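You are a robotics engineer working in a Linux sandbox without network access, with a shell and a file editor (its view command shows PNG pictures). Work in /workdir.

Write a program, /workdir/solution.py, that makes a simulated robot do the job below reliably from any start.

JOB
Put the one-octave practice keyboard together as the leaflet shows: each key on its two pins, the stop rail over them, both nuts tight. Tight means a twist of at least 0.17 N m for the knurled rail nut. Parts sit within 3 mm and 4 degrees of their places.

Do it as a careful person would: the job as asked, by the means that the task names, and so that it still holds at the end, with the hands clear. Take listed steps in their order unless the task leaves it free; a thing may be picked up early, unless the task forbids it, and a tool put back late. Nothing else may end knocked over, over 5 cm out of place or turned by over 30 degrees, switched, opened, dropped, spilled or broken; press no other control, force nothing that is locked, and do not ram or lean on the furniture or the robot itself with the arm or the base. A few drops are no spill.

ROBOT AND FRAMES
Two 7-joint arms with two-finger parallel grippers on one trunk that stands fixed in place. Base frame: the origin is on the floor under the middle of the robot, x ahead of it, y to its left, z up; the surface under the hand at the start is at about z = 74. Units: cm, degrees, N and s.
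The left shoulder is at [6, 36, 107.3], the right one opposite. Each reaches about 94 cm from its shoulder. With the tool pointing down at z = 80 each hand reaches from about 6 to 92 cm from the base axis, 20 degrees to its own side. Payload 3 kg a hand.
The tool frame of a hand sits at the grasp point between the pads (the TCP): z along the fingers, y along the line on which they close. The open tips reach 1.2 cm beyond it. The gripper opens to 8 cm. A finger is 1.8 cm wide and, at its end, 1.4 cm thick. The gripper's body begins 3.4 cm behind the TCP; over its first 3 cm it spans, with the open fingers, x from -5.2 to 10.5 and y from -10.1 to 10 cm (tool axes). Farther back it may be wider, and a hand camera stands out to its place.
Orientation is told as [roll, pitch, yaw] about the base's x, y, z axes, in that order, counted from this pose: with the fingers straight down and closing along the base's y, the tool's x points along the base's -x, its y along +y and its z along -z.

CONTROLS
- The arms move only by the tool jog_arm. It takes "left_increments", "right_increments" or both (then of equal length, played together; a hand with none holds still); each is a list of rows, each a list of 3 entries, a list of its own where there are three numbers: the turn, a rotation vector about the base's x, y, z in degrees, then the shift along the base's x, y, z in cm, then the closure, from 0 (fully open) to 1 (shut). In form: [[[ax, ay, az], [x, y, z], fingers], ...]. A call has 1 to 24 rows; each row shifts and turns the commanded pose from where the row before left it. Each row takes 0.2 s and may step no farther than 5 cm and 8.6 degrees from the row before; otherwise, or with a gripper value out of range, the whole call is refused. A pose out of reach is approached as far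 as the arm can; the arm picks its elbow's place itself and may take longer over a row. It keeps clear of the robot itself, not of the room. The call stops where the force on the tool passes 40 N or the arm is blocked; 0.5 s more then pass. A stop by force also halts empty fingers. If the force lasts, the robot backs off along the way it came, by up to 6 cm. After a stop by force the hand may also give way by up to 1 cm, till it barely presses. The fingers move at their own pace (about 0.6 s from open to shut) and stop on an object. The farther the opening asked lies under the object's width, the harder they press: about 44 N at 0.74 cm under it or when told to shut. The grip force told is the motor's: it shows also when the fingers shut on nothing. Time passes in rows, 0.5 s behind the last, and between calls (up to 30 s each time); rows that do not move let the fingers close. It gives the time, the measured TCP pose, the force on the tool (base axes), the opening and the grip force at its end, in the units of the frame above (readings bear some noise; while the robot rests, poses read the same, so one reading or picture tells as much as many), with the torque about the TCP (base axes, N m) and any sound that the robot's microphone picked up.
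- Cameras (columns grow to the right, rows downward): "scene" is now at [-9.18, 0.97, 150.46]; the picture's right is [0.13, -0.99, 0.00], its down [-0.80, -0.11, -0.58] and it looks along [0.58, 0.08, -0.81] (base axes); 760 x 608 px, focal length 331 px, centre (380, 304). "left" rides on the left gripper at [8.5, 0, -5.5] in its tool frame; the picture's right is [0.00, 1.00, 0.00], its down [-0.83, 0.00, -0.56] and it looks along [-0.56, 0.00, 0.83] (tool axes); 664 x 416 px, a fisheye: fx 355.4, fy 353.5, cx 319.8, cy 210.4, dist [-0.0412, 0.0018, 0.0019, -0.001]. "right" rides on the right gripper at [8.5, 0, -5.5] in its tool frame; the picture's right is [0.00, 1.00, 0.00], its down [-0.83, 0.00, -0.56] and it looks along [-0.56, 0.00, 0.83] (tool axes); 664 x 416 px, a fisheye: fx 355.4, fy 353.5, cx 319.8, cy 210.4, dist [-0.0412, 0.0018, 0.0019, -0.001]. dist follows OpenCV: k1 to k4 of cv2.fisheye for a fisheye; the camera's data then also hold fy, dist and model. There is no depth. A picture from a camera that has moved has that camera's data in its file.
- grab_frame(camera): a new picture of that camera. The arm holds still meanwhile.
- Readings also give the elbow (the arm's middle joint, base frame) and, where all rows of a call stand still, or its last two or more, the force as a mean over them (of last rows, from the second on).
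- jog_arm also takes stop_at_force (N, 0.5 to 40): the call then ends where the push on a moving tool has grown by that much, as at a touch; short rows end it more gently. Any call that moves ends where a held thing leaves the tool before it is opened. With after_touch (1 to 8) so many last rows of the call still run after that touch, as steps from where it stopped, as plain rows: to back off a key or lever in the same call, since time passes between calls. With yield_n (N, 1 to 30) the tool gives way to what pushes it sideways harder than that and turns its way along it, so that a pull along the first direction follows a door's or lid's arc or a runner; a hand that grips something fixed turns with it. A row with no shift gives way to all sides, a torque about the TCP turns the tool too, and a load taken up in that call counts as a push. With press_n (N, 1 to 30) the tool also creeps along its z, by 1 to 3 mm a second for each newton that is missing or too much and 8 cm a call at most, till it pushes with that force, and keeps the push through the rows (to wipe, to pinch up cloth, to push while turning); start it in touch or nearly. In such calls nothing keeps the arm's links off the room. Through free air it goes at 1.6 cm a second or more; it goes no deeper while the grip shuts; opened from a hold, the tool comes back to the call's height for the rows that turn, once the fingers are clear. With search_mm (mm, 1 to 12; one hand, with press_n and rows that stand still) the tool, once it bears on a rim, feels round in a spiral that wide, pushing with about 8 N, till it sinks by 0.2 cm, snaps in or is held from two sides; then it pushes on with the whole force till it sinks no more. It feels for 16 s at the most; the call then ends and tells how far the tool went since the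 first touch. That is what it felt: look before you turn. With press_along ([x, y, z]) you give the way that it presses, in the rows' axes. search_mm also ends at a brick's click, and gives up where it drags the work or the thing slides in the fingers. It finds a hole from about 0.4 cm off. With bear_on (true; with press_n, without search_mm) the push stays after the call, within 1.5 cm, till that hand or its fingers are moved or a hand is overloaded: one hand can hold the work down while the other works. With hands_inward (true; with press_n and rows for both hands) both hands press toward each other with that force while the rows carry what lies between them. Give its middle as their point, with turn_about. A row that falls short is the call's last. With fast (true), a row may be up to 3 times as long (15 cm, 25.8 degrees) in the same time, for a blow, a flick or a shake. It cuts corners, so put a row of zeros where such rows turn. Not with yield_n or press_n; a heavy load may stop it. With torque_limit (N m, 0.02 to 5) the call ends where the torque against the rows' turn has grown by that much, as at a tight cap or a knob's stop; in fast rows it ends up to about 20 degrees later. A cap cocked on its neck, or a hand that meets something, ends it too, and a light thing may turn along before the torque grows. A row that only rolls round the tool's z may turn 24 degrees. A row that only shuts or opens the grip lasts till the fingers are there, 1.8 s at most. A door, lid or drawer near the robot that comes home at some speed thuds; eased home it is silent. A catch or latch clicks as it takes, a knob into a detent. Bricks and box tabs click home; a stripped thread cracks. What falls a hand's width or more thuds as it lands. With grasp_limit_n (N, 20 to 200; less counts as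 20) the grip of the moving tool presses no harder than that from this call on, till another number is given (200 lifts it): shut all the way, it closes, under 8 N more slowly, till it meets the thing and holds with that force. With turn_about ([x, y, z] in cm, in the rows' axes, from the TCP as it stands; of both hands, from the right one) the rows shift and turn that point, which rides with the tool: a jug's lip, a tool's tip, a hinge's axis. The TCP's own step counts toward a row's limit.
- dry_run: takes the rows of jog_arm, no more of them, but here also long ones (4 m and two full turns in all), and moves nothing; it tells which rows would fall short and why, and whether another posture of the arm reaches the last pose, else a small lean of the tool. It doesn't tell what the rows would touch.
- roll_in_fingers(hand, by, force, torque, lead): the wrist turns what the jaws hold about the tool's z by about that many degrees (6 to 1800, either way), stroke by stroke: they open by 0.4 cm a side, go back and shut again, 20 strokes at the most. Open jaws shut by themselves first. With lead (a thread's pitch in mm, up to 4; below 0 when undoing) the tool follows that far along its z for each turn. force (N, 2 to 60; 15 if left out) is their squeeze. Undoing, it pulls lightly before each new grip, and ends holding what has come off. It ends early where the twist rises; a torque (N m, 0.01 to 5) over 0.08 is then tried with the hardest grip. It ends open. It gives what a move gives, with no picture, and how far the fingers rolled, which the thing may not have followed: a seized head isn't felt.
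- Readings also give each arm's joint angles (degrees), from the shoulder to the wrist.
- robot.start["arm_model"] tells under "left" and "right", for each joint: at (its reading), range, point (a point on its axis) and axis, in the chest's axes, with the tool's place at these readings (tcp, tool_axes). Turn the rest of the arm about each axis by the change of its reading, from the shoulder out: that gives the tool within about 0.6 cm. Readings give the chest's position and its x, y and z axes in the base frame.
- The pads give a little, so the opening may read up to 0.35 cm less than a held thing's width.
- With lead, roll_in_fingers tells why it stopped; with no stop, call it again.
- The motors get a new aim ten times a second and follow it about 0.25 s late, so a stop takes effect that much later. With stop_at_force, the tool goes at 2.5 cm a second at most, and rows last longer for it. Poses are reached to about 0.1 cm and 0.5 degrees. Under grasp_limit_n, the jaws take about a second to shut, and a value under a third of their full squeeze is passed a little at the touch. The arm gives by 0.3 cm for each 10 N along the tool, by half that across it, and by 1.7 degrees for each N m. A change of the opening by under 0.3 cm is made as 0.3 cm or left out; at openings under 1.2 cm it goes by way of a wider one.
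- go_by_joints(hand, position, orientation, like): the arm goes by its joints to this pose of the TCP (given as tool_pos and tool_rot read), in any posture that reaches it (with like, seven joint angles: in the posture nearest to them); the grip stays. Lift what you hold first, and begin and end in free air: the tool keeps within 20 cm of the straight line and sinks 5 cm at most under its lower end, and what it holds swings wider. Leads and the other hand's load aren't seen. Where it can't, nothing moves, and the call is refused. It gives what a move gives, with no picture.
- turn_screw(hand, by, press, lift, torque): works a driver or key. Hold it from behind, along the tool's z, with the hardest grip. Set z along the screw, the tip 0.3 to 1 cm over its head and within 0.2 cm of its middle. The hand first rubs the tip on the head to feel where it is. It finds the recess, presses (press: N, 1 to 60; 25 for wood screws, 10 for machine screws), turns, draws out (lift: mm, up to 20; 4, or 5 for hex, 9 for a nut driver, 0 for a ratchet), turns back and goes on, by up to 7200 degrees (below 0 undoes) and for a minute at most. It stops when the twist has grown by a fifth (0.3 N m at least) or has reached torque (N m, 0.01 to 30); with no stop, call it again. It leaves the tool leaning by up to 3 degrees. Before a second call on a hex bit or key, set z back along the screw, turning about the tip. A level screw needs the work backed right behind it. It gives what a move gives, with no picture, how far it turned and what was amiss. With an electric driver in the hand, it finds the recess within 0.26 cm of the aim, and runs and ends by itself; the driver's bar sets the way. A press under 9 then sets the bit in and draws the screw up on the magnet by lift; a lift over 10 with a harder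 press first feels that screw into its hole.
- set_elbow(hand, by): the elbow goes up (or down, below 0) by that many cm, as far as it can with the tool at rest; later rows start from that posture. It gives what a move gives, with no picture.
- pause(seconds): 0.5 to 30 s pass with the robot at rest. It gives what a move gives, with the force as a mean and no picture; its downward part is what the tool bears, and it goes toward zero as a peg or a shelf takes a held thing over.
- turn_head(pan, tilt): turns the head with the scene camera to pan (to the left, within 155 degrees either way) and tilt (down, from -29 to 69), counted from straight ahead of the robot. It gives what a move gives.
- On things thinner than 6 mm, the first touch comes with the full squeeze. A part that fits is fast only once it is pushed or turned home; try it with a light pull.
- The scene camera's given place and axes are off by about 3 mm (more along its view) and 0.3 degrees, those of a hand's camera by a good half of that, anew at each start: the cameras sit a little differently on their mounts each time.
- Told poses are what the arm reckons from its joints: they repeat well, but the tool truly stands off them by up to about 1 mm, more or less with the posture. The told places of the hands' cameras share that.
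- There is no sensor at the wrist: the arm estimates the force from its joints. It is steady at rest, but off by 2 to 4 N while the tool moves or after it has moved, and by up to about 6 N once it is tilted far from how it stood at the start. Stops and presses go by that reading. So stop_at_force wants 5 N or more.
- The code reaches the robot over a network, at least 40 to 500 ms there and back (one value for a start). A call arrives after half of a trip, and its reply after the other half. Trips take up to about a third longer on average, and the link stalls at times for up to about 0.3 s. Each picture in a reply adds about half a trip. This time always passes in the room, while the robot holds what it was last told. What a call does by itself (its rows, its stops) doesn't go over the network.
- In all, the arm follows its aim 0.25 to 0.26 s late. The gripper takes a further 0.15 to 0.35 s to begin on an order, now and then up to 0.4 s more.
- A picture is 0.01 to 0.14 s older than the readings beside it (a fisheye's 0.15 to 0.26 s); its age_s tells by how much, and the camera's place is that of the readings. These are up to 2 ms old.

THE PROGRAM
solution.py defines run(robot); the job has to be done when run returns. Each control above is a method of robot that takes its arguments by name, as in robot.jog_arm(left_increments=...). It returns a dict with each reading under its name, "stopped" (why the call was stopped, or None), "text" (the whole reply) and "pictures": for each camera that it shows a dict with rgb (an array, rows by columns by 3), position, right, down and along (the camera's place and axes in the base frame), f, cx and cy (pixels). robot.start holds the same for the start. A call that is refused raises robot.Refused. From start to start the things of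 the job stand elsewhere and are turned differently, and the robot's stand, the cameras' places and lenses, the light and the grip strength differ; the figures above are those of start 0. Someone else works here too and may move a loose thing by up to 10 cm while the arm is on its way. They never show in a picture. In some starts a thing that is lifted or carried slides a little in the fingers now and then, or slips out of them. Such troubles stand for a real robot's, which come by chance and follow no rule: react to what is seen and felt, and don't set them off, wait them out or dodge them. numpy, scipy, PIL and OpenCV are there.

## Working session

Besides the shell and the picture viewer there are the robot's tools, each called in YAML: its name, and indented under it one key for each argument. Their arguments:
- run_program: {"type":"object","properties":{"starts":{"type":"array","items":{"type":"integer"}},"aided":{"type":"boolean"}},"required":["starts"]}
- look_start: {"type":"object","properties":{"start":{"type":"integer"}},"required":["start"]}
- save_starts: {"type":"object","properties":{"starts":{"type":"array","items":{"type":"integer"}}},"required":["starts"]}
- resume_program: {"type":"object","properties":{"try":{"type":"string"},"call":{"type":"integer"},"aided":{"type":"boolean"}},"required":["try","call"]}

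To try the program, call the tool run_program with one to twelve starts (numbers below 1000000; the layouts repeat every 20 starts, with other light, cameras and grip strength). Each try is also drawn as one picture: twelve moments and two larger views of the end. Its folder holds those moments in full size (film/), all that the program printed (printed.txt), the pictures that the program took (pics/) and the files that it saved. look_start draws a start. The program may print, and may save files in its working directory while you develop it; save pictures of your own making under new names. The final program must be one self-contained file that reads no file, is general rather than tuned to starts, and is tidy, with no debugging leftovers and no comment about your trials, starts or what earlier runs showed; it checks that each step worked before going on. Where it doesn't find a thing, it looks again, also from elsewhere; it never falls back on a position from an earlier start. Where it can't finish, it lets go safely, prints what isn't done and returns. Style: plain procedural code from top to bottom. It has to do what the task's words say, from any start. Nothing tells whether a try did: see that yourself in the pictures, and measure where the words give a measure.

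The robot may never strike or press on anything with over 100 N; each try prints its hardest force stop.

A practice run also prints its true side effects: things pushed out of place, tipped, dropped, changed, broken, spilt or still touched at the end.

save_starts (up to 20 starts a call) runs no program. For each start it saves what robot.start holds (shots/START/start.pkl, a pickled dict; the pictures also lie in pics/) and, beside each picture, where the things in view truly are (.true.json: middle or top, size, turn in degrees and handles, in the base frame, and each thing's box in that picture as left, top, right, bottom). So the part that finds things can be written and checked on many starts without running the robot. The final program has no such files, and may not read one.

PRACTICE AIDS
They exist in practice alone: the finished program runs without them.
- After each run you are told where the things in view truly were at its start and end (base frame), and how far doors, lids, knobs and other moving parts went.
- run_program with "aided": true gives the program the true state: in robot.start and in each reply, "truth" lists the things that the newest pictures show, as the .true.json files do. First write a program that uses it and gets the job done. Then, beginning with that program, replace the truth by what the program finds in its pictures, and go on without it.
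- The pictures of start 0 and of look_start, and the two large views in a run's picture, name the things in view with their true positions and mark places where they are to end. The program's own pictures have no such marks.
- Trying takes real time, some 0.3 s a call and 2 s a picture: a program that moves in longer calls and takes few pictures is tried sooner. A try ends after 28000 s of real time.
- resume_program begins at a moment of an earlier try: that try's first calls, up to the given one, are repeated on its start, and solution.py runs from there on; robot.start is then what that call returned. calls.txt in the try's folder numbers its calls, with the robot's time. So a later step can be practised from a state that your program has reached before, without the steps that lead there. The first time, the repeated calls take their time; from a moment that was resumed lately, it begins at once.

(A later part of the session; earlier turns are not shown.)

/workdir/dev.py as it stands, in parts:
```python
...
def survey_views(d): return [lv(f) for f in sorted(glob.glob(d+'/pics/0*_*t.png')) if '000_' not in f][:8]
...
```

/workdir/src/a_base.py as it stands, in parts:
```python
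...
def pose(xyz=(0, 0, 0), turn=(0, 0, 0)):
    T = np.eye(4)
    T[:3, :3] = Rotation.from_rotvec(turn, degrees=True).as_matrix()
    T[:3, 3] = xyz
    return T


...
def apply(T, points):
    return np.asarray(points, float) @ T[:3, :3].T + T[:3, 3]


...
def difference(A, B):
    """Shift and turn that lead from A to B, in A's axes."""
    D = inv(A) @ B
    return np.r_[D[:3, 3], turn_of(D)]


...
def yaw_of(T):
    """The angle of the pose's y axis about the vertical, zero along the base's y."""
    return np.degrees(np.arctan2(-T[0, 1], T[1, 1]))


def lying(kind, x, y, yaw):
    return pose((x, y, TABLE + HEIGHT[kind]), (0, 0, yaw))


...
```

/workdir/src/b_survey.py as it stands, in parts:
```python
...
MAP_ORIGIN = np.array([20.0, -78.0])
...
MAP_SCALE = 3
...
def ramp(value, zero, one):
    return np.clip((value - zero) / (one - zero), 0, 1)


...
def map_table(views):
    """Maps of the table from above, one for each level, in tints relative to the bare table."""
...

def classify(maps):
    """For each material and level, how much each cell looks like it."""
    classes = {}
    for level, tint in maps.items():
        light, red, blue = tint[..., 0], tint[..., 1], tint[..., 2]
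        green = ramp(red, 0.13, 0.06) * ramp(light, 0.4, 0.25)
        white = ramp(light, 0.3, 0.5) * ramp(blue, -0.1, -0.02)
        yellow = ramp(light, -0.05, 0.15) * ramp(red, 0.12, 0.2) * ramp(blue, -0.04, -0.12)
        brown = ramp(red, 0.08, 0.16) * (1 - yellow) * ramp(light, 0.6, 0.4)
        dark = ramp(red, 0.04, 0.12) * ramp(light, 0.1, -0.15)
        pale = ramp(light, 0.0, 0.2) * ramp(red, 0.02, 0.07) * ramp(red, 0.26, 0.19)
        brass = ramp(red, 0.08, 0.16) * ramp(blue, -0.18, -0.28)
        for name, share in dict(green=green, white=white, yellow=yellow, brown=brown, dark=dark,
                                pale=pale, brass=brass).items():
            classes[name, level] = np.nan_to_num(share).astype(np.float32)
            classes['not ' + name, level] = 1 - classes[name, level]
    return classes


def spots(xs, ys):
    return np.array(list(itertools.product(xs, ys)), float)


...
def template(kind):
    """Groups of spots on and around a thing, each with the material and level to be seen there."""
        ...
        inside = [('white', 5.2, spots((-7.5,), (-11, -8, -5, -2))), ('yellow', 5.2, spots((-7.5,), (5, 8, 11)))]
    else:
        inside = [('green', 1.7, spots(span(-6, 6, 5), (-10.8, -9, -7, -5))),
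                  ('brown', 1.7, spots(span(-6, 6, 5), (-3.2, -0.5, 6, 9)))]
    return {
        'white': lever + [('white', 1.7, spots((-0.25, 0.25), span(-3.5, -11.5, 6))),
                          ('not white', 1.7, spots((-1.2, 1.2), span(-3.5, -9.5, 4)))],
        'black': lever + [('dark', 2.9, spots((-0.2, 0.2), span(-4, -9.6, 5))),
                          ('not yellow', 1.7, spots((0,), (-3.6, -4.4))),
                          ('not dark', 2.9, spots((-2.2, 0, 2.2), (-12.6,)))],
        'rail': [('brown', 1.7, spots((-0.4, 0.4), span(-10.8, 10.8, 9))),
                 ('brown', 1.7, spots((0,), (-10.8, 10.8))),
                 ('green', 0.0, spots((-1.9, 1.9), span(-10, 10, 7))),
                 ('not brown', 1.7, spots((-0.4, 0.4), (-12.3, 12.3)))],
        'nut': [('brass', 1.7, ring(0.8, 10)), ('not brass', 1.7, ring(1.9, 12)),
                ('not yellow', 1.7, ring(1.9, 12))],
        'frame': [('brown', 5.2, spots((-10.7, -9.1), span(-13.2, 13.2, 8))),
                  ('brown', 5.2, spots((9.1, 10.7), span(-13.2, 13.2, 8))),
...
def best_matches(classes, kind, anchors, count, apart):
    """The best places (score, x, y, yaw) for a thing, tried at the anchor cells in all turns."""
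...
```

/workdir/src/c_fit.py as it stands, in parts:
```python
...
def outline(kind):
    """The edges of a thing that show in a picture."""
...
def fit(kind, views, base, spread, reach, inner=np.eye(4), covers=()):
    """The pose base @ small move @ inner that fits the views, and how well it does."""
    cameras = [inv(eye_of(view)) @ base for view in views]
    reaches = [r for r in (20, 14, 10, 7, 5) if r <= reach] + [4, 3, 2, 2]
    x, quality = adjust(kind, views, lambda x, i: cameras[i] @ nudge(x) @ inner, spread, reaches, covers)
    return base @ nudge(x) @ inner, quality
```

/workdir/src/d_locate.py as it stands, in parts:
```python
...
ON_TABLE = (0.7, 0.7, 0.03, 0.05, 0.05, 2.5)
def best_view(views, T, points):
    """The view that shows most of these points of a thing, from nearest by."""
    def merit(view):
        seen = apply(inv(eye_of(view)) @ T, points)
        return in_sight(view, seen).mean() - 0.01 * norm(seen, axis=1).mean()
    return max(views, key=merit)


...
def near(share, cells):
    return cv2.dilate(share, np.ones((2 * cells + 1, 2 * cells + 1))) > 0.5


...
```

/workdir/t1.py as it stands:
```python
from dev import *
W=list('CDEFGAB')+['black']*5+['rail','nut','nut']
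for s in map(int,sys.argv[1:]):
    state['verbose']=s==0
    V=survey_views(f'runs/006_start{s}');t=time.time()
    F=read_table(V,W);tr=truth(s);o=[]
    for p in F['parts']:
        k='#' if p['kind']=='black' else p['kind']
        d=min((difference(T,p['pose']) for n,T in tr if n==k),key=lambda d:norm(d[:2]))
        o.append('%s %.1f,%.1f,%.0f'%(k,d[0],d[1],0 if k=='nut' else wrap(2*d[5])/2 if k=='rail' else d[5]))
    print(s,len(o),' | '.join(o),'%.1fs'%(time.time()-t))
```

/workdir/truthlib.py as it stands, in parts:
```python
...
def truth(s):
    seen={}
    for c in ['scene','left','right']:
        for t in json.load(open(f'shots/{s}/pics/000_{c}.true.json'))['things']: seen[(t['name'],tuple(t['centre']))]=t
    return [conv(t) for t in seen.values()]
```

View /workdir/tmp/m.png

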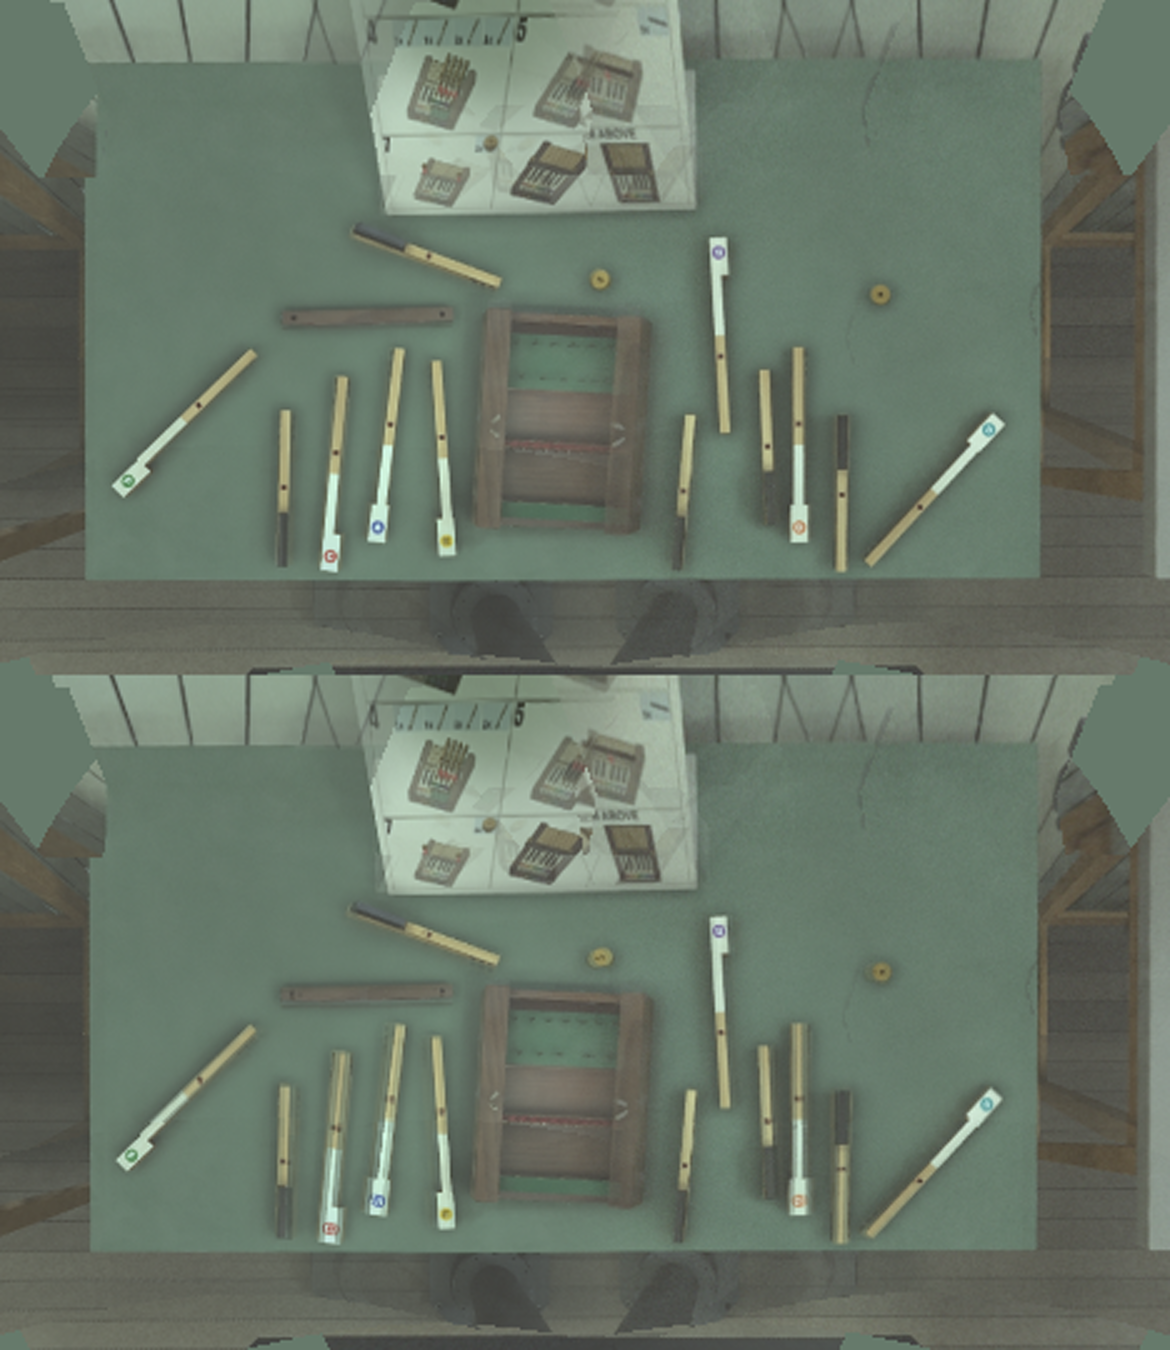

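```bash
cd /workdir && cat truthlib.py && cat > t4.py <<'E'
from dev import *
for run,s in [('runs/021_start1',1)]+[(f'runs/006_start{s}',s) for s in range(10)]:
    V=survey_views(run);C=classify(map_table(V))
    for n,T in truth(s):
        if n!='#':continue
        best=None
        for dx in (-.3,0,.3):
          for dy in (-.3,0,.3):
            o=[]
            for name,level,w in template('black'):
                c=np.rint((apply(T,np.c_[w+(dx,dy),np.zeros(len(w))])[:,:2]-MAP_ORIGIN)*MAP_SCALE).astype(int)
                o.append(C[name,level][c[:,0],c[:,1]].mean())
            sc=np.prod(.15+.85*np.array(o))
            if best is None or sc>best[0]:best=(sc,np.array(o))
        if best[0]<.7:print(s,T[:2,3],round(yaw_of(T)),'%.2f'%best[0],best[1])
E
python t4.py
```

```text
from fitlib import *
from lib0 import load,project
DOTS=['red','orange','yellow','green','teal','blue','purple'];NAMES='CDEFGAB';SLOT=dict(zip(NAMES,(0,2,4,5,7,9,11)))
def head_off(n): return (NAMES.index(n)-3)*1.37*12/7-(SLOT[n]-5.5)*1.37
def conv(t):
    n=t['name'];c=t['centre'];T=pose([c[0],c[1],74],[0,0,t['yaw']])
    if 'white' in n:
        k=NAMES[DOTS.index(n.split('-')[0])];o=head_off(k);mid=(min(o-1.1,-.61)+max(o+1.1,.61))/2
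        return k,T@pose([-mid,2.8,1.8])
    if 'black' in n: return '#',T@pose([0,.2,1.7])
    if 'stop' in n: return 'rail',T@pose([0,.05,1.4],[0,0,-90])
    if 'nut' in n: return 'nut',T@pose([0,0,1.5])
    return 'frame',T
def truth(s):
    seen={}
    for c in ['scene','left','right']:
        for t in json.load(open(f'shots/{s}/pics/000_{c}.true.json'))['things']: seen[(t['name'],tuple(t['centre']))]=t
    return [conv(t) for t in seen.values()]
1 [45.2  40.29] -92 0.40 [0.95 1.   1.   1.   1.   0.5  0.67]
1 [ 44.4  -13.62] -95 0.15 [1. 1. 1. 1. 1. 1. 0.]
0 [ 40.6  -31.08] -83 0.42 [1.   1.   1.   1.   0.96 1.   0.33]
1 [45.2  40.29] -92 0.45 [0.97 1.   1.   1.   1.   0.58 0.67]
1 [ 44.4  -13.62] -95 0.15 [1. 1. 1. 1. 1. 1. 0.]
```

```bash
cd /workdir && python - <<'E'
import re
p='src/b_survey.py';s=open(p).read()
s=s.replace("""                          ('not yellow', 1.7, spots((0,), (-3.6, -4.4))),
                          ('not dark', 2.9, spots((-2.2, 0, 2.2), (-12.6,)))],""","""                          ('not yellow', 2.9, spots((0,), (-3.8, -4.4))),
                          ('not dark', 2.9, spots((-1.9, 1.9), span(-6, -9.6, 3)))],""")
open(p,'w').write(s)
E
python t4.py; python t1.py 1 2 3 4 5 6 7 8 9 | cut -c1-330; for d in runs/021_start*; do echo $d; awk '/^[A-Za-z]+ -?[0-9]+ (left|right)/{k=$1" "$2" "$3} /  seat q/{print k,$0}' $d/log.txt; done
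```

```text
1 [76.03 20.91] 159 0.63 [1.   1.   1.   1.   0.81 1.   0.7 ]
1 [ 50.3  -24.79] -88 0.46 [1.   1.   1.   1.   1.   1.   0.37]
0 [48.4 39.9] -90 0.55 [1.   1.   1.   1.   1.   1.   0.48]
0 [ 47.3 -13. ] -90 0.56 [1.   1.   1.   1.   1.   1.   0.49]
1 [76.03 20.91] 159 0.67 [1.   1.   1.   1.   0.86 1.   0.73]
1 [ 50.3  -24.79] -88 0.40 [1.  1.  1.  1.  1.  1.  0.3]
2 [52.3 29.8] -90 0.69 [1.   1.   1.   1.   1.   1.   0.63]
3 [ 66.8  -30.14] -102 0.60 [1.   1.   1.   1.   0.98 1.   0.54]
4 [84.59 39.  ] 2 0.48 [0.98 1.   1.   0.98 0.84 1.   0.5 ]
4 [60.4 49. ] -90 0.53 [1.   1.   1.   1.   1.   1.   0.44]
4 [66.4  -2.63] 100 0.58 [1.   1.   1.   1.   0.98 1.   0.52]
4 [ 69.1  -15.79] -88 0.57 [1.   1.   1.   1.   1.   1.   0.49]
5 [80.03  6.5 ] -10 0.61 [1.   1.   1.   1.   0.9  1.   0.61]
5 [ 62.1  -11.48] -84 0.56 [0.98 1.   1.   1.   1.   1.   0.5 ]
5 [ 63.6  -23.52] -96 0.53 [1.   1.   1.   1.   0.95 1.   0.47]
6 [57.3 24.2] -90 0.56 [0.95 1.   1.   1.   0.99 1.   0.51]
6 [ 56.1 -11.7] 90 0.26 [1.   0.97 0.93 1.   0.97 1.   0.16]
6 [ 68.4 -16.5] -90 0.62 [1.   1.   1.   1.   1.   1.   0.55]
7 [55.7  -9.71] -92 0.61 [1.   1.   1.   1.   1.   1.   0.54]
7 [ 61.9  -18.51] -92 0.39 [1.   1.   1.   1.   1.   1.   0.28]
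7 [ 57.3 -28.8] -90 0.65 [1.   1.   1.   1.   1.   1.   0.58]
8 [80.76 47.7 ] 169 0.66 [1.   1.   1.   0.98 0.93 1.   0.67]
8 [ 64.2  -10.29] -87 0.56 [0.99 1.   1.   1.   1.   1.   0.49]
8 [ 59.2 -18.8] -89 0.56 [1.   1.   1.   1.   1.   1.   0.48]
9 [47.3 29.8] -90 0.43 [0.97 1.   1.   1.   0.99 1.   0.34]
9 [ 47.8 -22.9] -90 0.26 [1.   1.   1.   1.   1.   1.   0.13]
9 [ 49. -31.] -91 0.53 [1.   1.   1.   1.   1.   1.   0.44]
1 15 G 0.2,0.3,0 | C 0.3,-0.2,-0 | E 0.3,-0.4,0 | D -0.3,-0.1,0 | A 0.4,-0.4,0 | F 0.5,0.0,0 | B 0.4,0.1,0 | # -0.3,-0.1,-0 | # 0.6,0.4,5 | # 0.3,-0.3,0 | # 0.3,0.1,0 | # -0.3,0.0,-0 | rail -0.3,-0.4,-0 | nut -0.3,0.2,0 | nut -0.4,-0.0,0 5.5s
2 15 D 0.1,-0.3,0 | E 0.0,-0.2,-0 | C 0.0,-0.2,0 | A -0.0,-0.2,0 | B 0.0,-0.2,0 | G -0.1,-0.2,1 | F -0.0,-0.1,0 | # 0.6,0.2,4 | # 0.0,-0.2,0 | # -0.1,0.0,1 | # 0.2,-0.3,1 | # 0.1,-0.1,0 | rail -0.1,0.0,0 | nut -0.2,-0.2,0 | nut -0.0,-0.1,0 5.4s
3 15 F -0.1,0.2,0 | C 0.1,-0.3,0 | G -0.0,-0.1,0 | A 0.1,-0.3,0 | D 0.0,0.1,-0 | B -0.1,0.1,0 | E 0.2,0.2,0 | # 0.1,-0.4,0 | # 0.1,0.1,-0 | # 0.1,-0.1,-0 | # 0.0,0.1,0 | # -0.2,0.0,0 | rail 0.3,0.1,0 | nut 0.0,0.1,0 | nut 0.0,0.0,0 5.2s
4 15 F 0.0,0.1,0 | C 0.1,-0.1,1 | A 0.1,-0.1,0 | B 0.1,-0.1,-0 | G 0.1,-0.2,0 | D 0.1,-0.1,-0 | E 0.1,-0.1,-0 | # -0.1,0.2,-0 | # -0.4,0.0,-4 | # 0.1,-0.1,0 | # 0.7,-0.1,5 | # -0.1,0.1,0 | rail 0.1,0.2,-0 | nut 0.0,0.1,0 | nut -0.1,0.2,0 5.5s
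5 15 F -0.0,0.1,-0 | A -0.0,-0.3,0 | E -0.0,-0.2,0 | B 0.1,-0.2,-0 | C -0.1,-0.1,0 | G 0.0,-0.1,-0 | D -0.1,-0.2,0 | # -0.6,-0.0,-4 | # 0.1,-0.1,-0 | # 0.0,-0.2,0 | # -0.0,-0.1,-0 | # -0.1,-0.2,-1 | rail 0.1,-0.1,0 | nut 0.1,-0.1,0 | nut -0.2,-0.0,0 5.0s
6 14 F 0.1,0.1,0 | D 0.0,0.2,-0 | A 0.2,-0.2,0 | E 0.1,-0.2,0 | G 0.2,-0.1,-0 | B -0.2,-0.2,0 | C 0.2,0.0,0 | # -0.0,-0.1,-0 | # -0.0,-0.3,-0 | # 0.1,-0.2,0 | # 0.1,-0.2,0 | rail 0.3,-0.1,0 | nut 0.0,0.0,0 | nut -0.3,-0.2,0 4.9s
7 15 F 0.2,-0.1,-0 | E 0.2,-0.2,-0 | A 0.2,-0.1,-0 | G 0.2,-0.1,0 | C 0.2,-0.1,0 | B 0.2,-0.1,0 | D 0.1,-0.1,-0 | # -0.1,0.3,-0 | # 0.3,-0.2,-0 | # 0.1,-0.1,-0 | # 0.2,-0.1,0 | # 0.2,-0.0,0 | rail -0.2,-0.2,-0 | nut -0.2,0.1,0 | nut -0.2,-0.2,0 4.6s
8 15 C -0.2,0.3,-0 | A 0.1,-0.4,0 | D 0.3,0.1,-0 | G 0.3,-0.1,-0 | B -0.1,0.0,-0 | F 0.1,-0.3,-0 | E -0.3,-0.0,-0 | # -0.1,-0.3,0 | # 0.9,0.1,4 | # 0.2,0.1,0 | # 0.2,0.0,1 | # 0.2,-0.1,-0 | rail 0.0,0.3,-0 | nut 0.2,-0.2,0 | nut 0.1,-0.2,0 4.9s
9 13 D 0.2,0.1,-0 | E 0.1,-0.2,0 | B 0.2,0.0,0 | F 0.1,-0.0,-0 | C 0.2,-0.2,0 | A 0.2,-0.1,-0 | G 0.1,-0.2,-0 | # 0.2,-0.1,0 | # -0.2,0.0,-0 | # 0.2,0.1,0 | rail 0.1,0.2,-0 | nut 0.1,-0.2,0 | nut 0.1,0.2,0 5.0s
runs/021_start0
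C 0 left   seat q0.84 [ 0.03 -0.03  0.11  0.03 -0.03  0.18]
D 2 right   seat q0.81 [-0.03 -0.03  0.12 -0.   -0.03  0.16]
E 4 left   seat q0.84 [ 0.    0.03  0.13 -0.05  0.03  0.2 ]
black 1 left   seat q1.00 [ 0.02  0.02  0.13 -0.02  0.02  0.16]
black 3 right   seat q0.90 [ 0.01 -0.    0.2   0.02 -0.    0.26]
F 5 left   seat q0.84 [0.06 0.   0.13 0.02 0.   0.22]
G 7 right   seat q0.81 [-0.02  0.03  0.11 -0.02  0.03  0.13]
A 9 left   seat q0.86 [-0.04 -0.01  0.12 -0.05 -0.01  0.17]
B 11 right   seat q0.81 [-0.02  0.02  0.09  0.05  0.02  0.13]
black 6 left   seat q1.00 [-0.05 -0.03  0.2  -0.06 -0.03  0.26]
black 8 right   seat q0.86 [-0.05 -0.    0.17 -0.07 -0.    0.22]
black 10 right   seat q1.00 [-0.03  0.    0.18 -0.01  0.    0.24]
rail 0 left   seat q0.78 [-0.02  0.02 -0.03 -0.06  0.02  0.19]
runs/021_start1
C 0 left   seat q0.81 [-0.    0.06  0.08  0.04  0.06  0.09]
D 2 right   seat q0.84 [-0.05  0.01  0.08 -0.04  0.01  0.13]
E 4 left   seat q0.81 [ 0.03  0.03  0.15 -0.02  0.03  0.17]
black 1 left   seat q0.86 [-0.01 -0.05  0.22 -0.01 -0.05  0.25]
black 3 right   seat q0.86 [ 0.07 -0.02  0.19 -0.02 -0.02  0.21]
F 5 left   seat q0.81 [0.03 0.03 0.14 0.02 0.03 0.16]
G 7 right   seat q0.84 [-0.04  0.03  0.1  -0.04  0.03  0.17]
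A 9 left   seat q0.86 [-0.02  0.02  0.13  0.    0.02  0.16]
B 11 right   seat q0.81 [ 0.01  0.06  0.02 -0.04  0.06  0.06]
black 6 right   seat q1.00 [ 0.04 -0.02  0.24 -0.01 -0.01  0.15]
black 8 left   seat q0.79 [ 0.04 -0.08  0.23  0.   -0.08  0.27]
runs/021_start2
C 0 left   seat q0.89 [ 0.06 -0.07  0.09 -0.01 -0.07  0.1 ]
D 2 right   seat q0.81 [-0.05 -0.06  0.16  0.01 -0.06  0.2 ]
E 4 left   seat q0.84 [ 0.    0.04  0.13 -0.02  0.04  0.15]
black 1 right   seat q0.86 [0.01 0.02 0.12 0.   0.02 0.14]
black 3 right   seat q1.00 [0.   0.01 0.16 0.03 0.01 0.19]
F 5 left   seat q0.70 [0.02 0.02 0.12 0.02 0.02 0.16]
G 7 right   seat q0.84 [-0.03  0.03  0.13  0.01  0.03  0.15]
A 9 left   seat q0.78 [-0.04  0.    0.11  0.01  0.    0.14]
B 11 right   seat q0.84 [-0.02  0.1   0.02 -0.01  0.1   0.01]
black 6 left   seat q1.00 [ 0.01 -0.03  0.24  0.05 -0.03  0.3 ]
black 8 left   seat q0.86 [ 0.04 -0.03  0.24  0.06 -0.03  0.3 ]
black 10 right   seat q0.71 [-0.04  0.11  0.22  0.01  0.11  0.21]
rail 0 left   seat q0.76 [ 0.09 -0.1   0.27  0.05 -0.1   0.1 ]
runs/021_start3
C 0 left   seat q0.81 [ 0.   -0.01  0.12 -0.02 -0.01  0.19]
D 2 right   seat q0.81 [-0.01 -0.07  0.17  0.   -0.07  0.27]
E 4 left   seat q0.81 [0.05 0.03 0.12 0.02 0.04 0.21]
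black 1 left   seat q0.83 [-0.05  0.04  0.08 -0.01  0.04  0.09]
black 3 right   seat q0.79 [ 0.01  0.06  0.02 -0.02  0.06  0.02]
F 5 left   seat q0.78 [0.05 0.03 0.1  0.04 0.03 0.17]
G 7 right   seat q0.86 [-0.03  0.04  0.13  0.03  0.04  0.24]
A 9 left   seat q1.00 [ 0.   -0.03  0.09  0.03 -0.03  0.15]
B 11 right   seat q0.81 [-0.03 -0.01  0.16 -0.   -0.01  0.22]
black 6 right   seat q1.00 [-0.03  0.08  0.06  0.02  0.08  0.06]
black 8 left   seat q0.83 [-0.03  0.02  0.13 -0.02  0.02  0.15]
black 10 right   seat q0.71 [-0.02  0.16  0.22 -0.01  0.16  0.24]
rail 0 left   seat q0.78 [-0.06 -0.01 -0.02 -0.05 -0.01  0.26]
```

```bash
cd /workdir && python - <<'E'
p='src/b_survey.py';s=open(p).read()
s=s.replace("""                          ('not yellow', 2.9, spots((0,), (-3.8, -4.4))),
                          ('not dark', 2.9, spots((-1.9, 1.9), span(-6, -9.6, 3)))],""","""                          ('not yellow', 2.9, spots((0,), (-3.8, -4.4)))],""")
s=s.replace('''def classify(maps):
    """For each material and level, how much each cell looks like it."""
    classes = {}
''','''def table_top(tint):
    """The cells that lie on the table, and not on the floor around it."""
    bare = (np.abs(np.nan_to_num(tint, nan=9)) < (0.3, 0.06, 0.1)).all(-1).astype(np.uint8)
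    rims = cv2.findContours(cv2.morphologyEx(bare, cv2.MORPH_OPEN, np.ones((3, 3))), cv2.RETR_EXTERNAL,
                            cv2.CHAIN_APPROX_SIMPLE)[0]
    return cv2.fillConvexPoly(0 * bare, cv2.convexHull(max(rims, key=cv2.contourArea)), 1)


def classify(maps):
    """For each material and level, how much each cell looks like it."""
    classes, top = {}, table_top(maps[0.0])
''')
s=s.replace("dark = ramp(red, 0.04, 0.12) * ramp(light, 0.1, -0.15)","dark = ramp(red, 0.04, 0.12) * ramp(light, 0.1, -0.15) * top")
open(p,'w').write(s)
E
python t4.py; python t1.py 0 1 2 3 4 5 6 7 8 9 | cut -c1-330
```

```text
white 1.00 1.00; white 1.00 1.00; white 1.00 1.00; white 1.00 1.00; white 1.00 1.00; white 1.00 1.00; white 1.00 1.00; black 1.00 1.00; black 1.00 1.00; black 1.00 1.00; black 1.00 1.00; black 0.97 1.00; rail 1.00 1.00; nut 1.00 1.00; nut 1.00 1.00; [[0.05 0.28 0.78 0.56 0.9  0.6  0.49]
 [0.61 0.41 0.11 0.23 0.6  1.15 1.08]
 [0.84 0.54 0.75 0.12 0.35 0.59 0.59]
 [0.83 0.78 0.83 0.21 0.05 0.51 0.59]
 [0.67 0.8  1.16 0.31 0.41 0.04 0.37]
 [0.58 0.51 1.07 0.24 0.46 0.38 0.03]
 [0.41 0.11 0.69 0.38 0.8  0.87 0.54]]
0 15 C -0.2,-0.1,0 | E -0.2,-0.2,0 | F 0.0,-0.2,-0 | G 0.3,-0.1,-0 | A -0.2,-0.3,-0 | B -0.2,0.2,0 | D 0.2,0.3,1 | # 0.2,-0.1,-0 | # 0.3,-0.1,0 | # -0.3,-0.2,0 | # -0.1,-0.2,0 | # 0.1,0.0,0 | rail 0.0,-0.2,-0 | nut -0.1,0.1,0 | nut -0.1,-0.2,0 5.2s
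1 15 G 0.2,0.3,0 | C 0.3,-0.2,-0 | E 0.3,-0.4,0 | D -0.3,-0.1,0 | A 0.4,-0.4,0 | F 0.5,0.0,0 | B 0.4,0.1,0 | # 0.3,0.1,0 | # 0.3,-0.3,0 | # -0.3,0.0,0 | # -0.3,-0.1,-0 | # 0.6,0.4,4 | rail -0.3,-0.4,-0 | nut -0.3,0.2,0 | nut -0.4,-0.0,0 5.4s
2 15 D 0.1,-0.3,0 | E 0.0,-0.2,-0 | C 0.0,-0.2,0 | A -0.0,-0.2,0 | B 0.0,-0.2,0 | G -0.1,-0.2,1 | F -0.0,-0.1,0 | # -0.1,0.0,1 | # 0.1,-0.1,0 | # 0.2,-0.3,1 | # 0.6,0.2,4 | # 0.0,-0.2,0 | rail -0.1,0.0,0 | nut -0.2,-0.2,0 | nut -0.0,-0.1,0 4.5s
3 15 F -0.1,0.2,0 | C 0.1,-0.3,0 | G -0.0,-0.1,0 | A 0.1,-0.3,0 | D 0.0,0.1,-0 | B -0.1,0.1,0 | E 0.2,0.2,0 | # 0.1,-0.1,-0 | # 0.0,0.1,0 | # 0.1,-0.4,0 | # -0.2,0.0,0 | # 0.1,0.1,-0 | rail 0.3,0.1,0 | nut 0.0,0.1,0 | nut 0.0,0.0,0 5.4s
4 15 F 0.0,0.1,0 | C 0.1,-0.1,1 | A 0.1,-0.1,0 | B 0.1,-0.1,-0 | G 0.1,-0.2,0 | D 0.1,-0.1,-0 | E 0.1,-0.1,-0 | # 0.0,-0.1,-0 | # -0.6,0.1,-3 | # 0.1,-0.1,-0 | # -0.1,0.2,-0 | # -0.4,0.0,-3 | rail 0.1,0.2,-0 | nut 0.0,0.1,0 | nut -0.1,0.2,0 4.5s
5 15 F -0.0,0.1,-0 | A -0.0,-0.3,0 | E -0.0,-0.2,0 | B 0.1,-0.2,-0 | C -0.1,-0.1,0 | G 0.0,-0.1,-0 | D -0.1,-0.2,0 | # 0.1,-0.1,-0 | # 0.0,-0.2,0 | # -0.0,-0.1,-0 | # -0.1,-0.2,-1 | # -0.5,-0.0,-4 | rail 0.1,-0.1,0 | nut 0.1,-0.1,0 | nut -0.2,-0.0,0 4.6s
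6 15 F 0.1,0.1,0 | D 0.0,0.2,-0 | A 0.2,-0.2,0 | E 0.1,-0.2,0 | G 0.2,-0.1,-0 | B -0.2,-0.2,0 | C 0.2,0.0,0 | # -0.0,-0.3,-0 | # -0.1,0.2,-1 | # -0.0,-0.1,-0 | # 0.1,-0.2,0 | # 0.1,-0.2,0 | rail 0.3,-0.1,0 | nut 0.0,0.0,0 | nut -0.3,-0.2,0 5.1s
7 15 F 0.2,-0.1,-0 | E 0.2,-0.2,-0 | A 0.2,-0.1,-0 | G 0.2,-0.1,0 | C 0.2,-0.1,0 | B 0.2,-0.1,0 | D 0.1,-0.1,-0 | # 0.2,-0.1,0 | # 0.1,-0.1,-0 | # 0.3,-0.2,-0 | # 0.2,-0.0,0 | # -0.1,0.3,-0 | rail -0.2,-0.2,-0 | nut -0.2,0.1,0 | nut -0.2,-0.2,0 5.1s
8 15 C -0.2,0.3,-0 | A 0.1,-0.4,0 | D 0.3,0.1,-0 | G 0.3,-0.1,-0 | B -0.1,0.0,-0 | F 0.1,-0.3,-0 | E -0.3,-0.0,-0 | # 0.2,0.1,0 | # -0.1,-0.3,0 | # 0.2,0.0,1 | # 0.8,0.1,4 | # 0.2,-0.1,-0 | rail 0.0,0.3,-0 | nut 0.2,-0.2,0 | nut 0.1,-0.2,0 4.8s
9 15 D 0.2,0.1,-0 | E 0.1,-0.2,0 | B 0.2,0.0,0 | F 0.1,-0.0,-0 | C 0.2,-0.2,0 | A 0.2,-0.1,-0 | G 0.1,-0.2,-0 | # 0.2,-0.1,0 | # 0.6,-0.1,3 | # 0.2,0.0,-1 | # 0.2,0.1,0 | # -0.2,0.0,-0 | rail 0.1,0.2,-0 | nut 0.1,-0.2,0 | nut 0.1,0.2,0 3.7s
```

```bash
cd /workdir && grep -n "table_top\|not dark" src/b_survey.py && cat > t5.py <<'E'
from dev import *
for s in (1,2,4,5,8,9):
    V=survey_views(f'runs/006_start{s}');C=classify(map_table(V));tr=[T for n,T in truth(s) if n=='#']
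    for score,*pl in best_matches(C,'black',near(C['yellow',1.7],2),9,1.5):
        T0=lying('black',*pl);t=min(tr,key=lambda t:norm(difference(t,T0)[:2]));d0=difference(t,T0)
        v=best_view(V,T0,outline('black')[::5,:3]);o=[]
        for a in (0,3,-3):
            T,q=fit('black',[v],T0@pose((0,5,0),(0,0,a))@pose((0,-5,0)),ON_TABLE,7);d=difference(t,T);o.append('q%.2f %.1f %.1f %.1f'%(q,d[0],d[1],d[5]))
        if score>.45:print(s,'%.2f'%score,d0[[0,1,5]],' | '.join(o))
E
python t5.py
```

```text
49:def table_top(tint):
59:    classes, top = {}, table_top(maps[0.0])
1 1.00 [0.36 0.24 1.  ] q1.00 0.3 0.1 0.4 | q1.00 0.3 0.1 0.5 | q1.00 0.3 0.1 0.3
1 1.00 [ 0.31 -0.52  0.  ] q1.00 0.3 -0.3 0.5 | q1.00 0.3 -0.3 0.5 | q1.00 0.3 -0.3 0.4
1 1.00 [-0.14 -0.3   0.  ] q1.00 -0.3 0.0 0.1 | q1.00 -0.3 0.0 0.2 | q1.00 -0.3 0.0 -0.1
1 0.99 [-0.28 -0.09  1.  ] q1.00 -0.3 -0.1 -0.3 | q0.60 0.0 -0.1 3.4 | q1.00 -0.3 -0.1 -0.4
1 0.97 [0.56 0.48 1.  ] q0.60 0.6 0.4 4.5 | q0.73 0.7 0.4 4.3 | q1.00 0.3 0.4 0.6
1 0.70 [-0.06  2.04  6.  ] q0.07 -0.3 2.0 0.5 | q0.17 0.3 2.2 8.4 | q0.28 -0.3 1.4 0.1
1 0.69 [0.66 1.91 5.  ] q0.52 0.3 0.9 0.6 | q0.52 0.3 0.9 0.8 | q0.52 0.3 0.9 0.5
1 0.66 [ 3.31  2.92 -6.  ] q0.48 3.3 2.9 -6.7 | q0.72 4.0 2.9 -1.9 | q0.48 3.3 2.9 -6.8
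1 0.63 [-0.04  2.04  1.  ] q0.00 0.2 2.0 0.6 | q0.00 0.6 1.9 4.7 | q0.00 0.2 2.0 0.5
2 1.00 [-0.02  0.5  -0.  ] q1.00 -0.1 0.0 0.7 | q1.00 -0.1 0.0 0.7 | q1.00 -0.1 0.0 0.7
2 1.00 [ 0.13 -0.3  -0.  ] q1.00 0.1 -0.1 0.1 | q0.55 0.4 -0.1 4.1 | q1.00 0.1 -0.1 0.1
2 1.00 [ 0.13 -0.37  1.  ] q1.00 0.2 -0.3 0.8 | q1.00 0.2 -0.3 0.8 | q1.00 0.2 -0.3 0.7
2 1.00 [0.54 0.42 3.  ] q0.66 0.6 0.2 4.4 | q0.67 0.6 0.2 4.4 | q1.00 0.2 0.1 0.6
2 0.99 [ 0.07 -0.3  -0.  ] q1.00 0.0 -0.2 0.3 | q1.00 0.0 -0.2 0.4 | q1.00 0.0 -0.2 0.3
2 0.70 [-8.59 -3.72  9.  ] q0.43 -8.8 -3.6 9.1 | q0.72 -8.3 -3.6 14.0 | q0.49 -8.8 -3.6 9.2
2 0.63 [-0.53  2.03 -4.  ] q0.00 0.1 2.0 0.1 | q0.00 0.1 2.0 0.1 | q0.03 -0.6 1.9 -6.2
2 0.59 [-0.1   1.32 -5.  ] q0.17 0.2 0.8 0.6 | q0.21 0.2 0.8 0.7 | q0.17 0.2 1.0 0.5
2 0.56 [ 2.8   5.03 -4.  ] q0.24 2.6 4.9 -4.9 | q0.28 3.3 5.0 3.1 | q0.07 2.3 5.0 -7.5
4 1.00 [ 0.33 -0.4  -0.  ] q1.00 0.0 -0.1 -0.4 | q0.48 0.7 0.0 5.2 | q1.00 0.0 -0.1 -0.4
4 1.00 [-0.23  0.79  0.  ] q0.87 -0.6 0.1 -3.2 | q1.00 -0.1 0.1 0.1 | q0.86 -0.6 0.1 -3.2
4 1.00 [ 0.19 -0.44  0.  ] q1.00 0.1 -0.1 -0.1 | q1.00 0.1 -0.1 -0.0 | q1.00 0.1 -0.1 -0.1
4 1.00 [0.06 0.68 2.  ] q0.93 -0.1 0.2 -0.2 | q0.93 -0.1 0.2 -0.2 | q0.54 -0.3 0.2 -2.1
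4 0.86 [-0.26  0.01 -2.  ] q0.61 -0.4 0.0 -3.4 | q1.00 -0.0 0.0 0.5 | q0.64 -0.4 0.0 -3.4
4 0.62 [0.67 1.93 4.  ] q0.33 0.7 1.5 5.5 | q0.33 0.8 1.5 6.0 | q0.00 0.1 1.9 0.2
4 0.61 [ 3.  -1.4 -4. ] q0.72 3.5 -1.1 0.1 | q0.36 3.2 -1.1 -3.5 | q0.24 2.6 -1.0 -7.7
4 0.61 [ 3.55  0.11 -6.  ] q0.28 3.4 -0.2 -5.5 | q0.00 3.9 0.1 -1.1 | q0.34 3.3 0.3 -6.6
4 0.60 [ 3.    0.93 -4.  ] q0.24 3.1 1.1 -4.2 | q0.14 3.2 1.1 -4.0 | q0.15 2.8 1.2 -8.0
5 1.00 [ 0.06 -0.16 -1.  ] q1.00 0.1 -0.1 -0.0 | q1.00 0.1 -0.1 0.0 | q1.00 0.1 -0.1 -0.1
5 1.00 [-0.09 -0.31 -0.  ] q1.00 0.0 -0.2 0.2 | q1.00 0.0 -0.2 0.4 | q1.00 0.0 -0.2 0.1
5 1.00 [-0.16 -0.08 -0.  ] q1.00 -0.0 -0.1 -0.0 | q1.00 -0.0 -0.1 0.1 | q0.99 -0.0 -0.1 -0.1
5 1.00 [-0.16 -0.28 -2.  ] q1.00 -0.1 -0.2 -1.0 | q1.00 -0.1 -0.2 -0.9 | q1.00 -0.1 -0.2 -1.0
5 0.98 [-0.28 -0.55 -2.  ] q0.58 -0.5 -0.0 -3.6 | q1.00 -0.2 -0.0 -0.1 | q0.67 -0.6 -0.0 -4.1
5 0.74 [-0.31  1.61 -4.  ] q0.17 -0.0 1.2 -0.3 | q0.24 -0.0 0.7 -0.0 | q0.17 -0.1 1.2 -0.5
5 0.70 [0.33 1.44 4.  ] q0.28 -0.1 0.7 -0.8 | q0.00 0.0 1.5 0.2 | q0.28 -0.1 0.7 -1.0
5 0.70 [-0.41  1.47 -5.  ] q0.28 0.1 0.9 -0.2 | q0.28 0.1 0.9 -0.1 | q0.21 -0.6 1.2 -6.6
5 0.67 [0.36 1.75 4.  ] q0.28 0.0 0.8 0.3 | q0.00 0.2 1.8 3.0 | q0.00 0.0 1.7 0.2
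8 1.00 [ 0.3 -0.2 -0. ] q1.00 0.2 0.1 0.2 | q1.00 0.2 0.1 0.3 | q1.00 0.2 0.1 0.2
8 1.00 [ 0.05 -0.54  2.  ] q1.00 -0.1 -0.3 0.4 | q0.60 0.3 -0.3 3.9 | q1.00 -0.1 -0.3 0.4
8 1.00 [0.21 0.13 1.  ] q1.00 0.2 0.0 0.5 | q1.00 0.2 0.0 0.6 | q1.00 0.2 0.0 0.5
8 1.00 [0.74 0.18 1.  ] q0.58 0.8 0.1 3.6 | q0.71 0.9 0.1 3.7 | q1.00 0.5 0.1 -0.2
8 1.00 [ 0.37 -0.22  1.  ] q0.83 0.2 -0.1 -0.1 | q0.79 0.3 -0.1 0.6 | q0.83 0.2 -0.1 -0.2
8 0.67 [10.3   3.47 14.  ] q0.43 10.4 2.9 16.2 | q0.39 10.5 2.9 16.3 | q0.45 10.3 2.9 15.2
8 0.64 [-0.1  1.8 -5. ] q0.29 -0.2 1.3 -4.0 | q0.00 0.3 1.8 0.6 | q0.29 -0.4 1.4 -5.1
8 0.63 [-0.37  1.47 -4.  ] q0.45 -0.2 1.0 -3.6 | q0.14 0.2 1.3 0.2 | q0.34 -0.6 1.9 -7.0
8 0.61 [  -5.19   -3.44 -177.  ] q0.00 -4.8 -3.5 178.8 | q0.29 -5.8 -3.7 -172.1 | q0.00 -4.8 -3.4 178.4
9 1.00 [ 0.21 -0.19 -0.  ] q1.00 0.2 -0.1 0.4 | q1.00 0.2 -0.1 0.4 | q1.00 0.2 -0.1 0.4
9 1.00 [0.47 0.03 2.  ] q0.57 0.6 -0.1 3.5 | q0.68 0.6 -0.1 3.5 | q1.00 0.2 -0.1 0.0
9 1.00 [ 0.1  0.2 -0. ] q1.00 0.2 0.0 -0.9 | q1.00 0.2 0.0 -0.8 | q1.00 0.2 0.0 -0.9
9 1.00 [-0. -0. -1.] q1.00 0.2 0.1 0.4 | q1.00 0.2 0.1 0.4 | q0.71 -0.3 0.1 -3.4
9 1.00 [-0.24  0.12  0.  ] q1.00 -0.2 0.0 -0.2 | q1.00 -0.2 0.0 -0.1 | q1.00 -0.2 0.0 -0.3
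9 0.72 [-0.23  1.87 -4.  ] q0.17 -0.1 1.9 -3.9 | q0.28 0.2 1.2 -0.9 | q0.17 -0.4 2.0 -6.8
9 0.71 [-0.37  1.99 -3.  ] q0.21 -0.3 1.5 -3.5 | q0.28 0.2 1.1 0.4 | q0.38 -0.6 2.3 -6.9
9 0.69 [-2.98 -1.39  7.  ] q1.00 -3.3 -1.9 3.2 | q0.33 -2.5 -1.8 9.1 | q1.00 -3.3 -1.9 3.1
9 0.65 [0.8 1.7 4. ] q0.17 0.7 1.5 4.5 | q0.38 1.0 2.2 6.7 | q0.14 0.6 1.0 3.5
```

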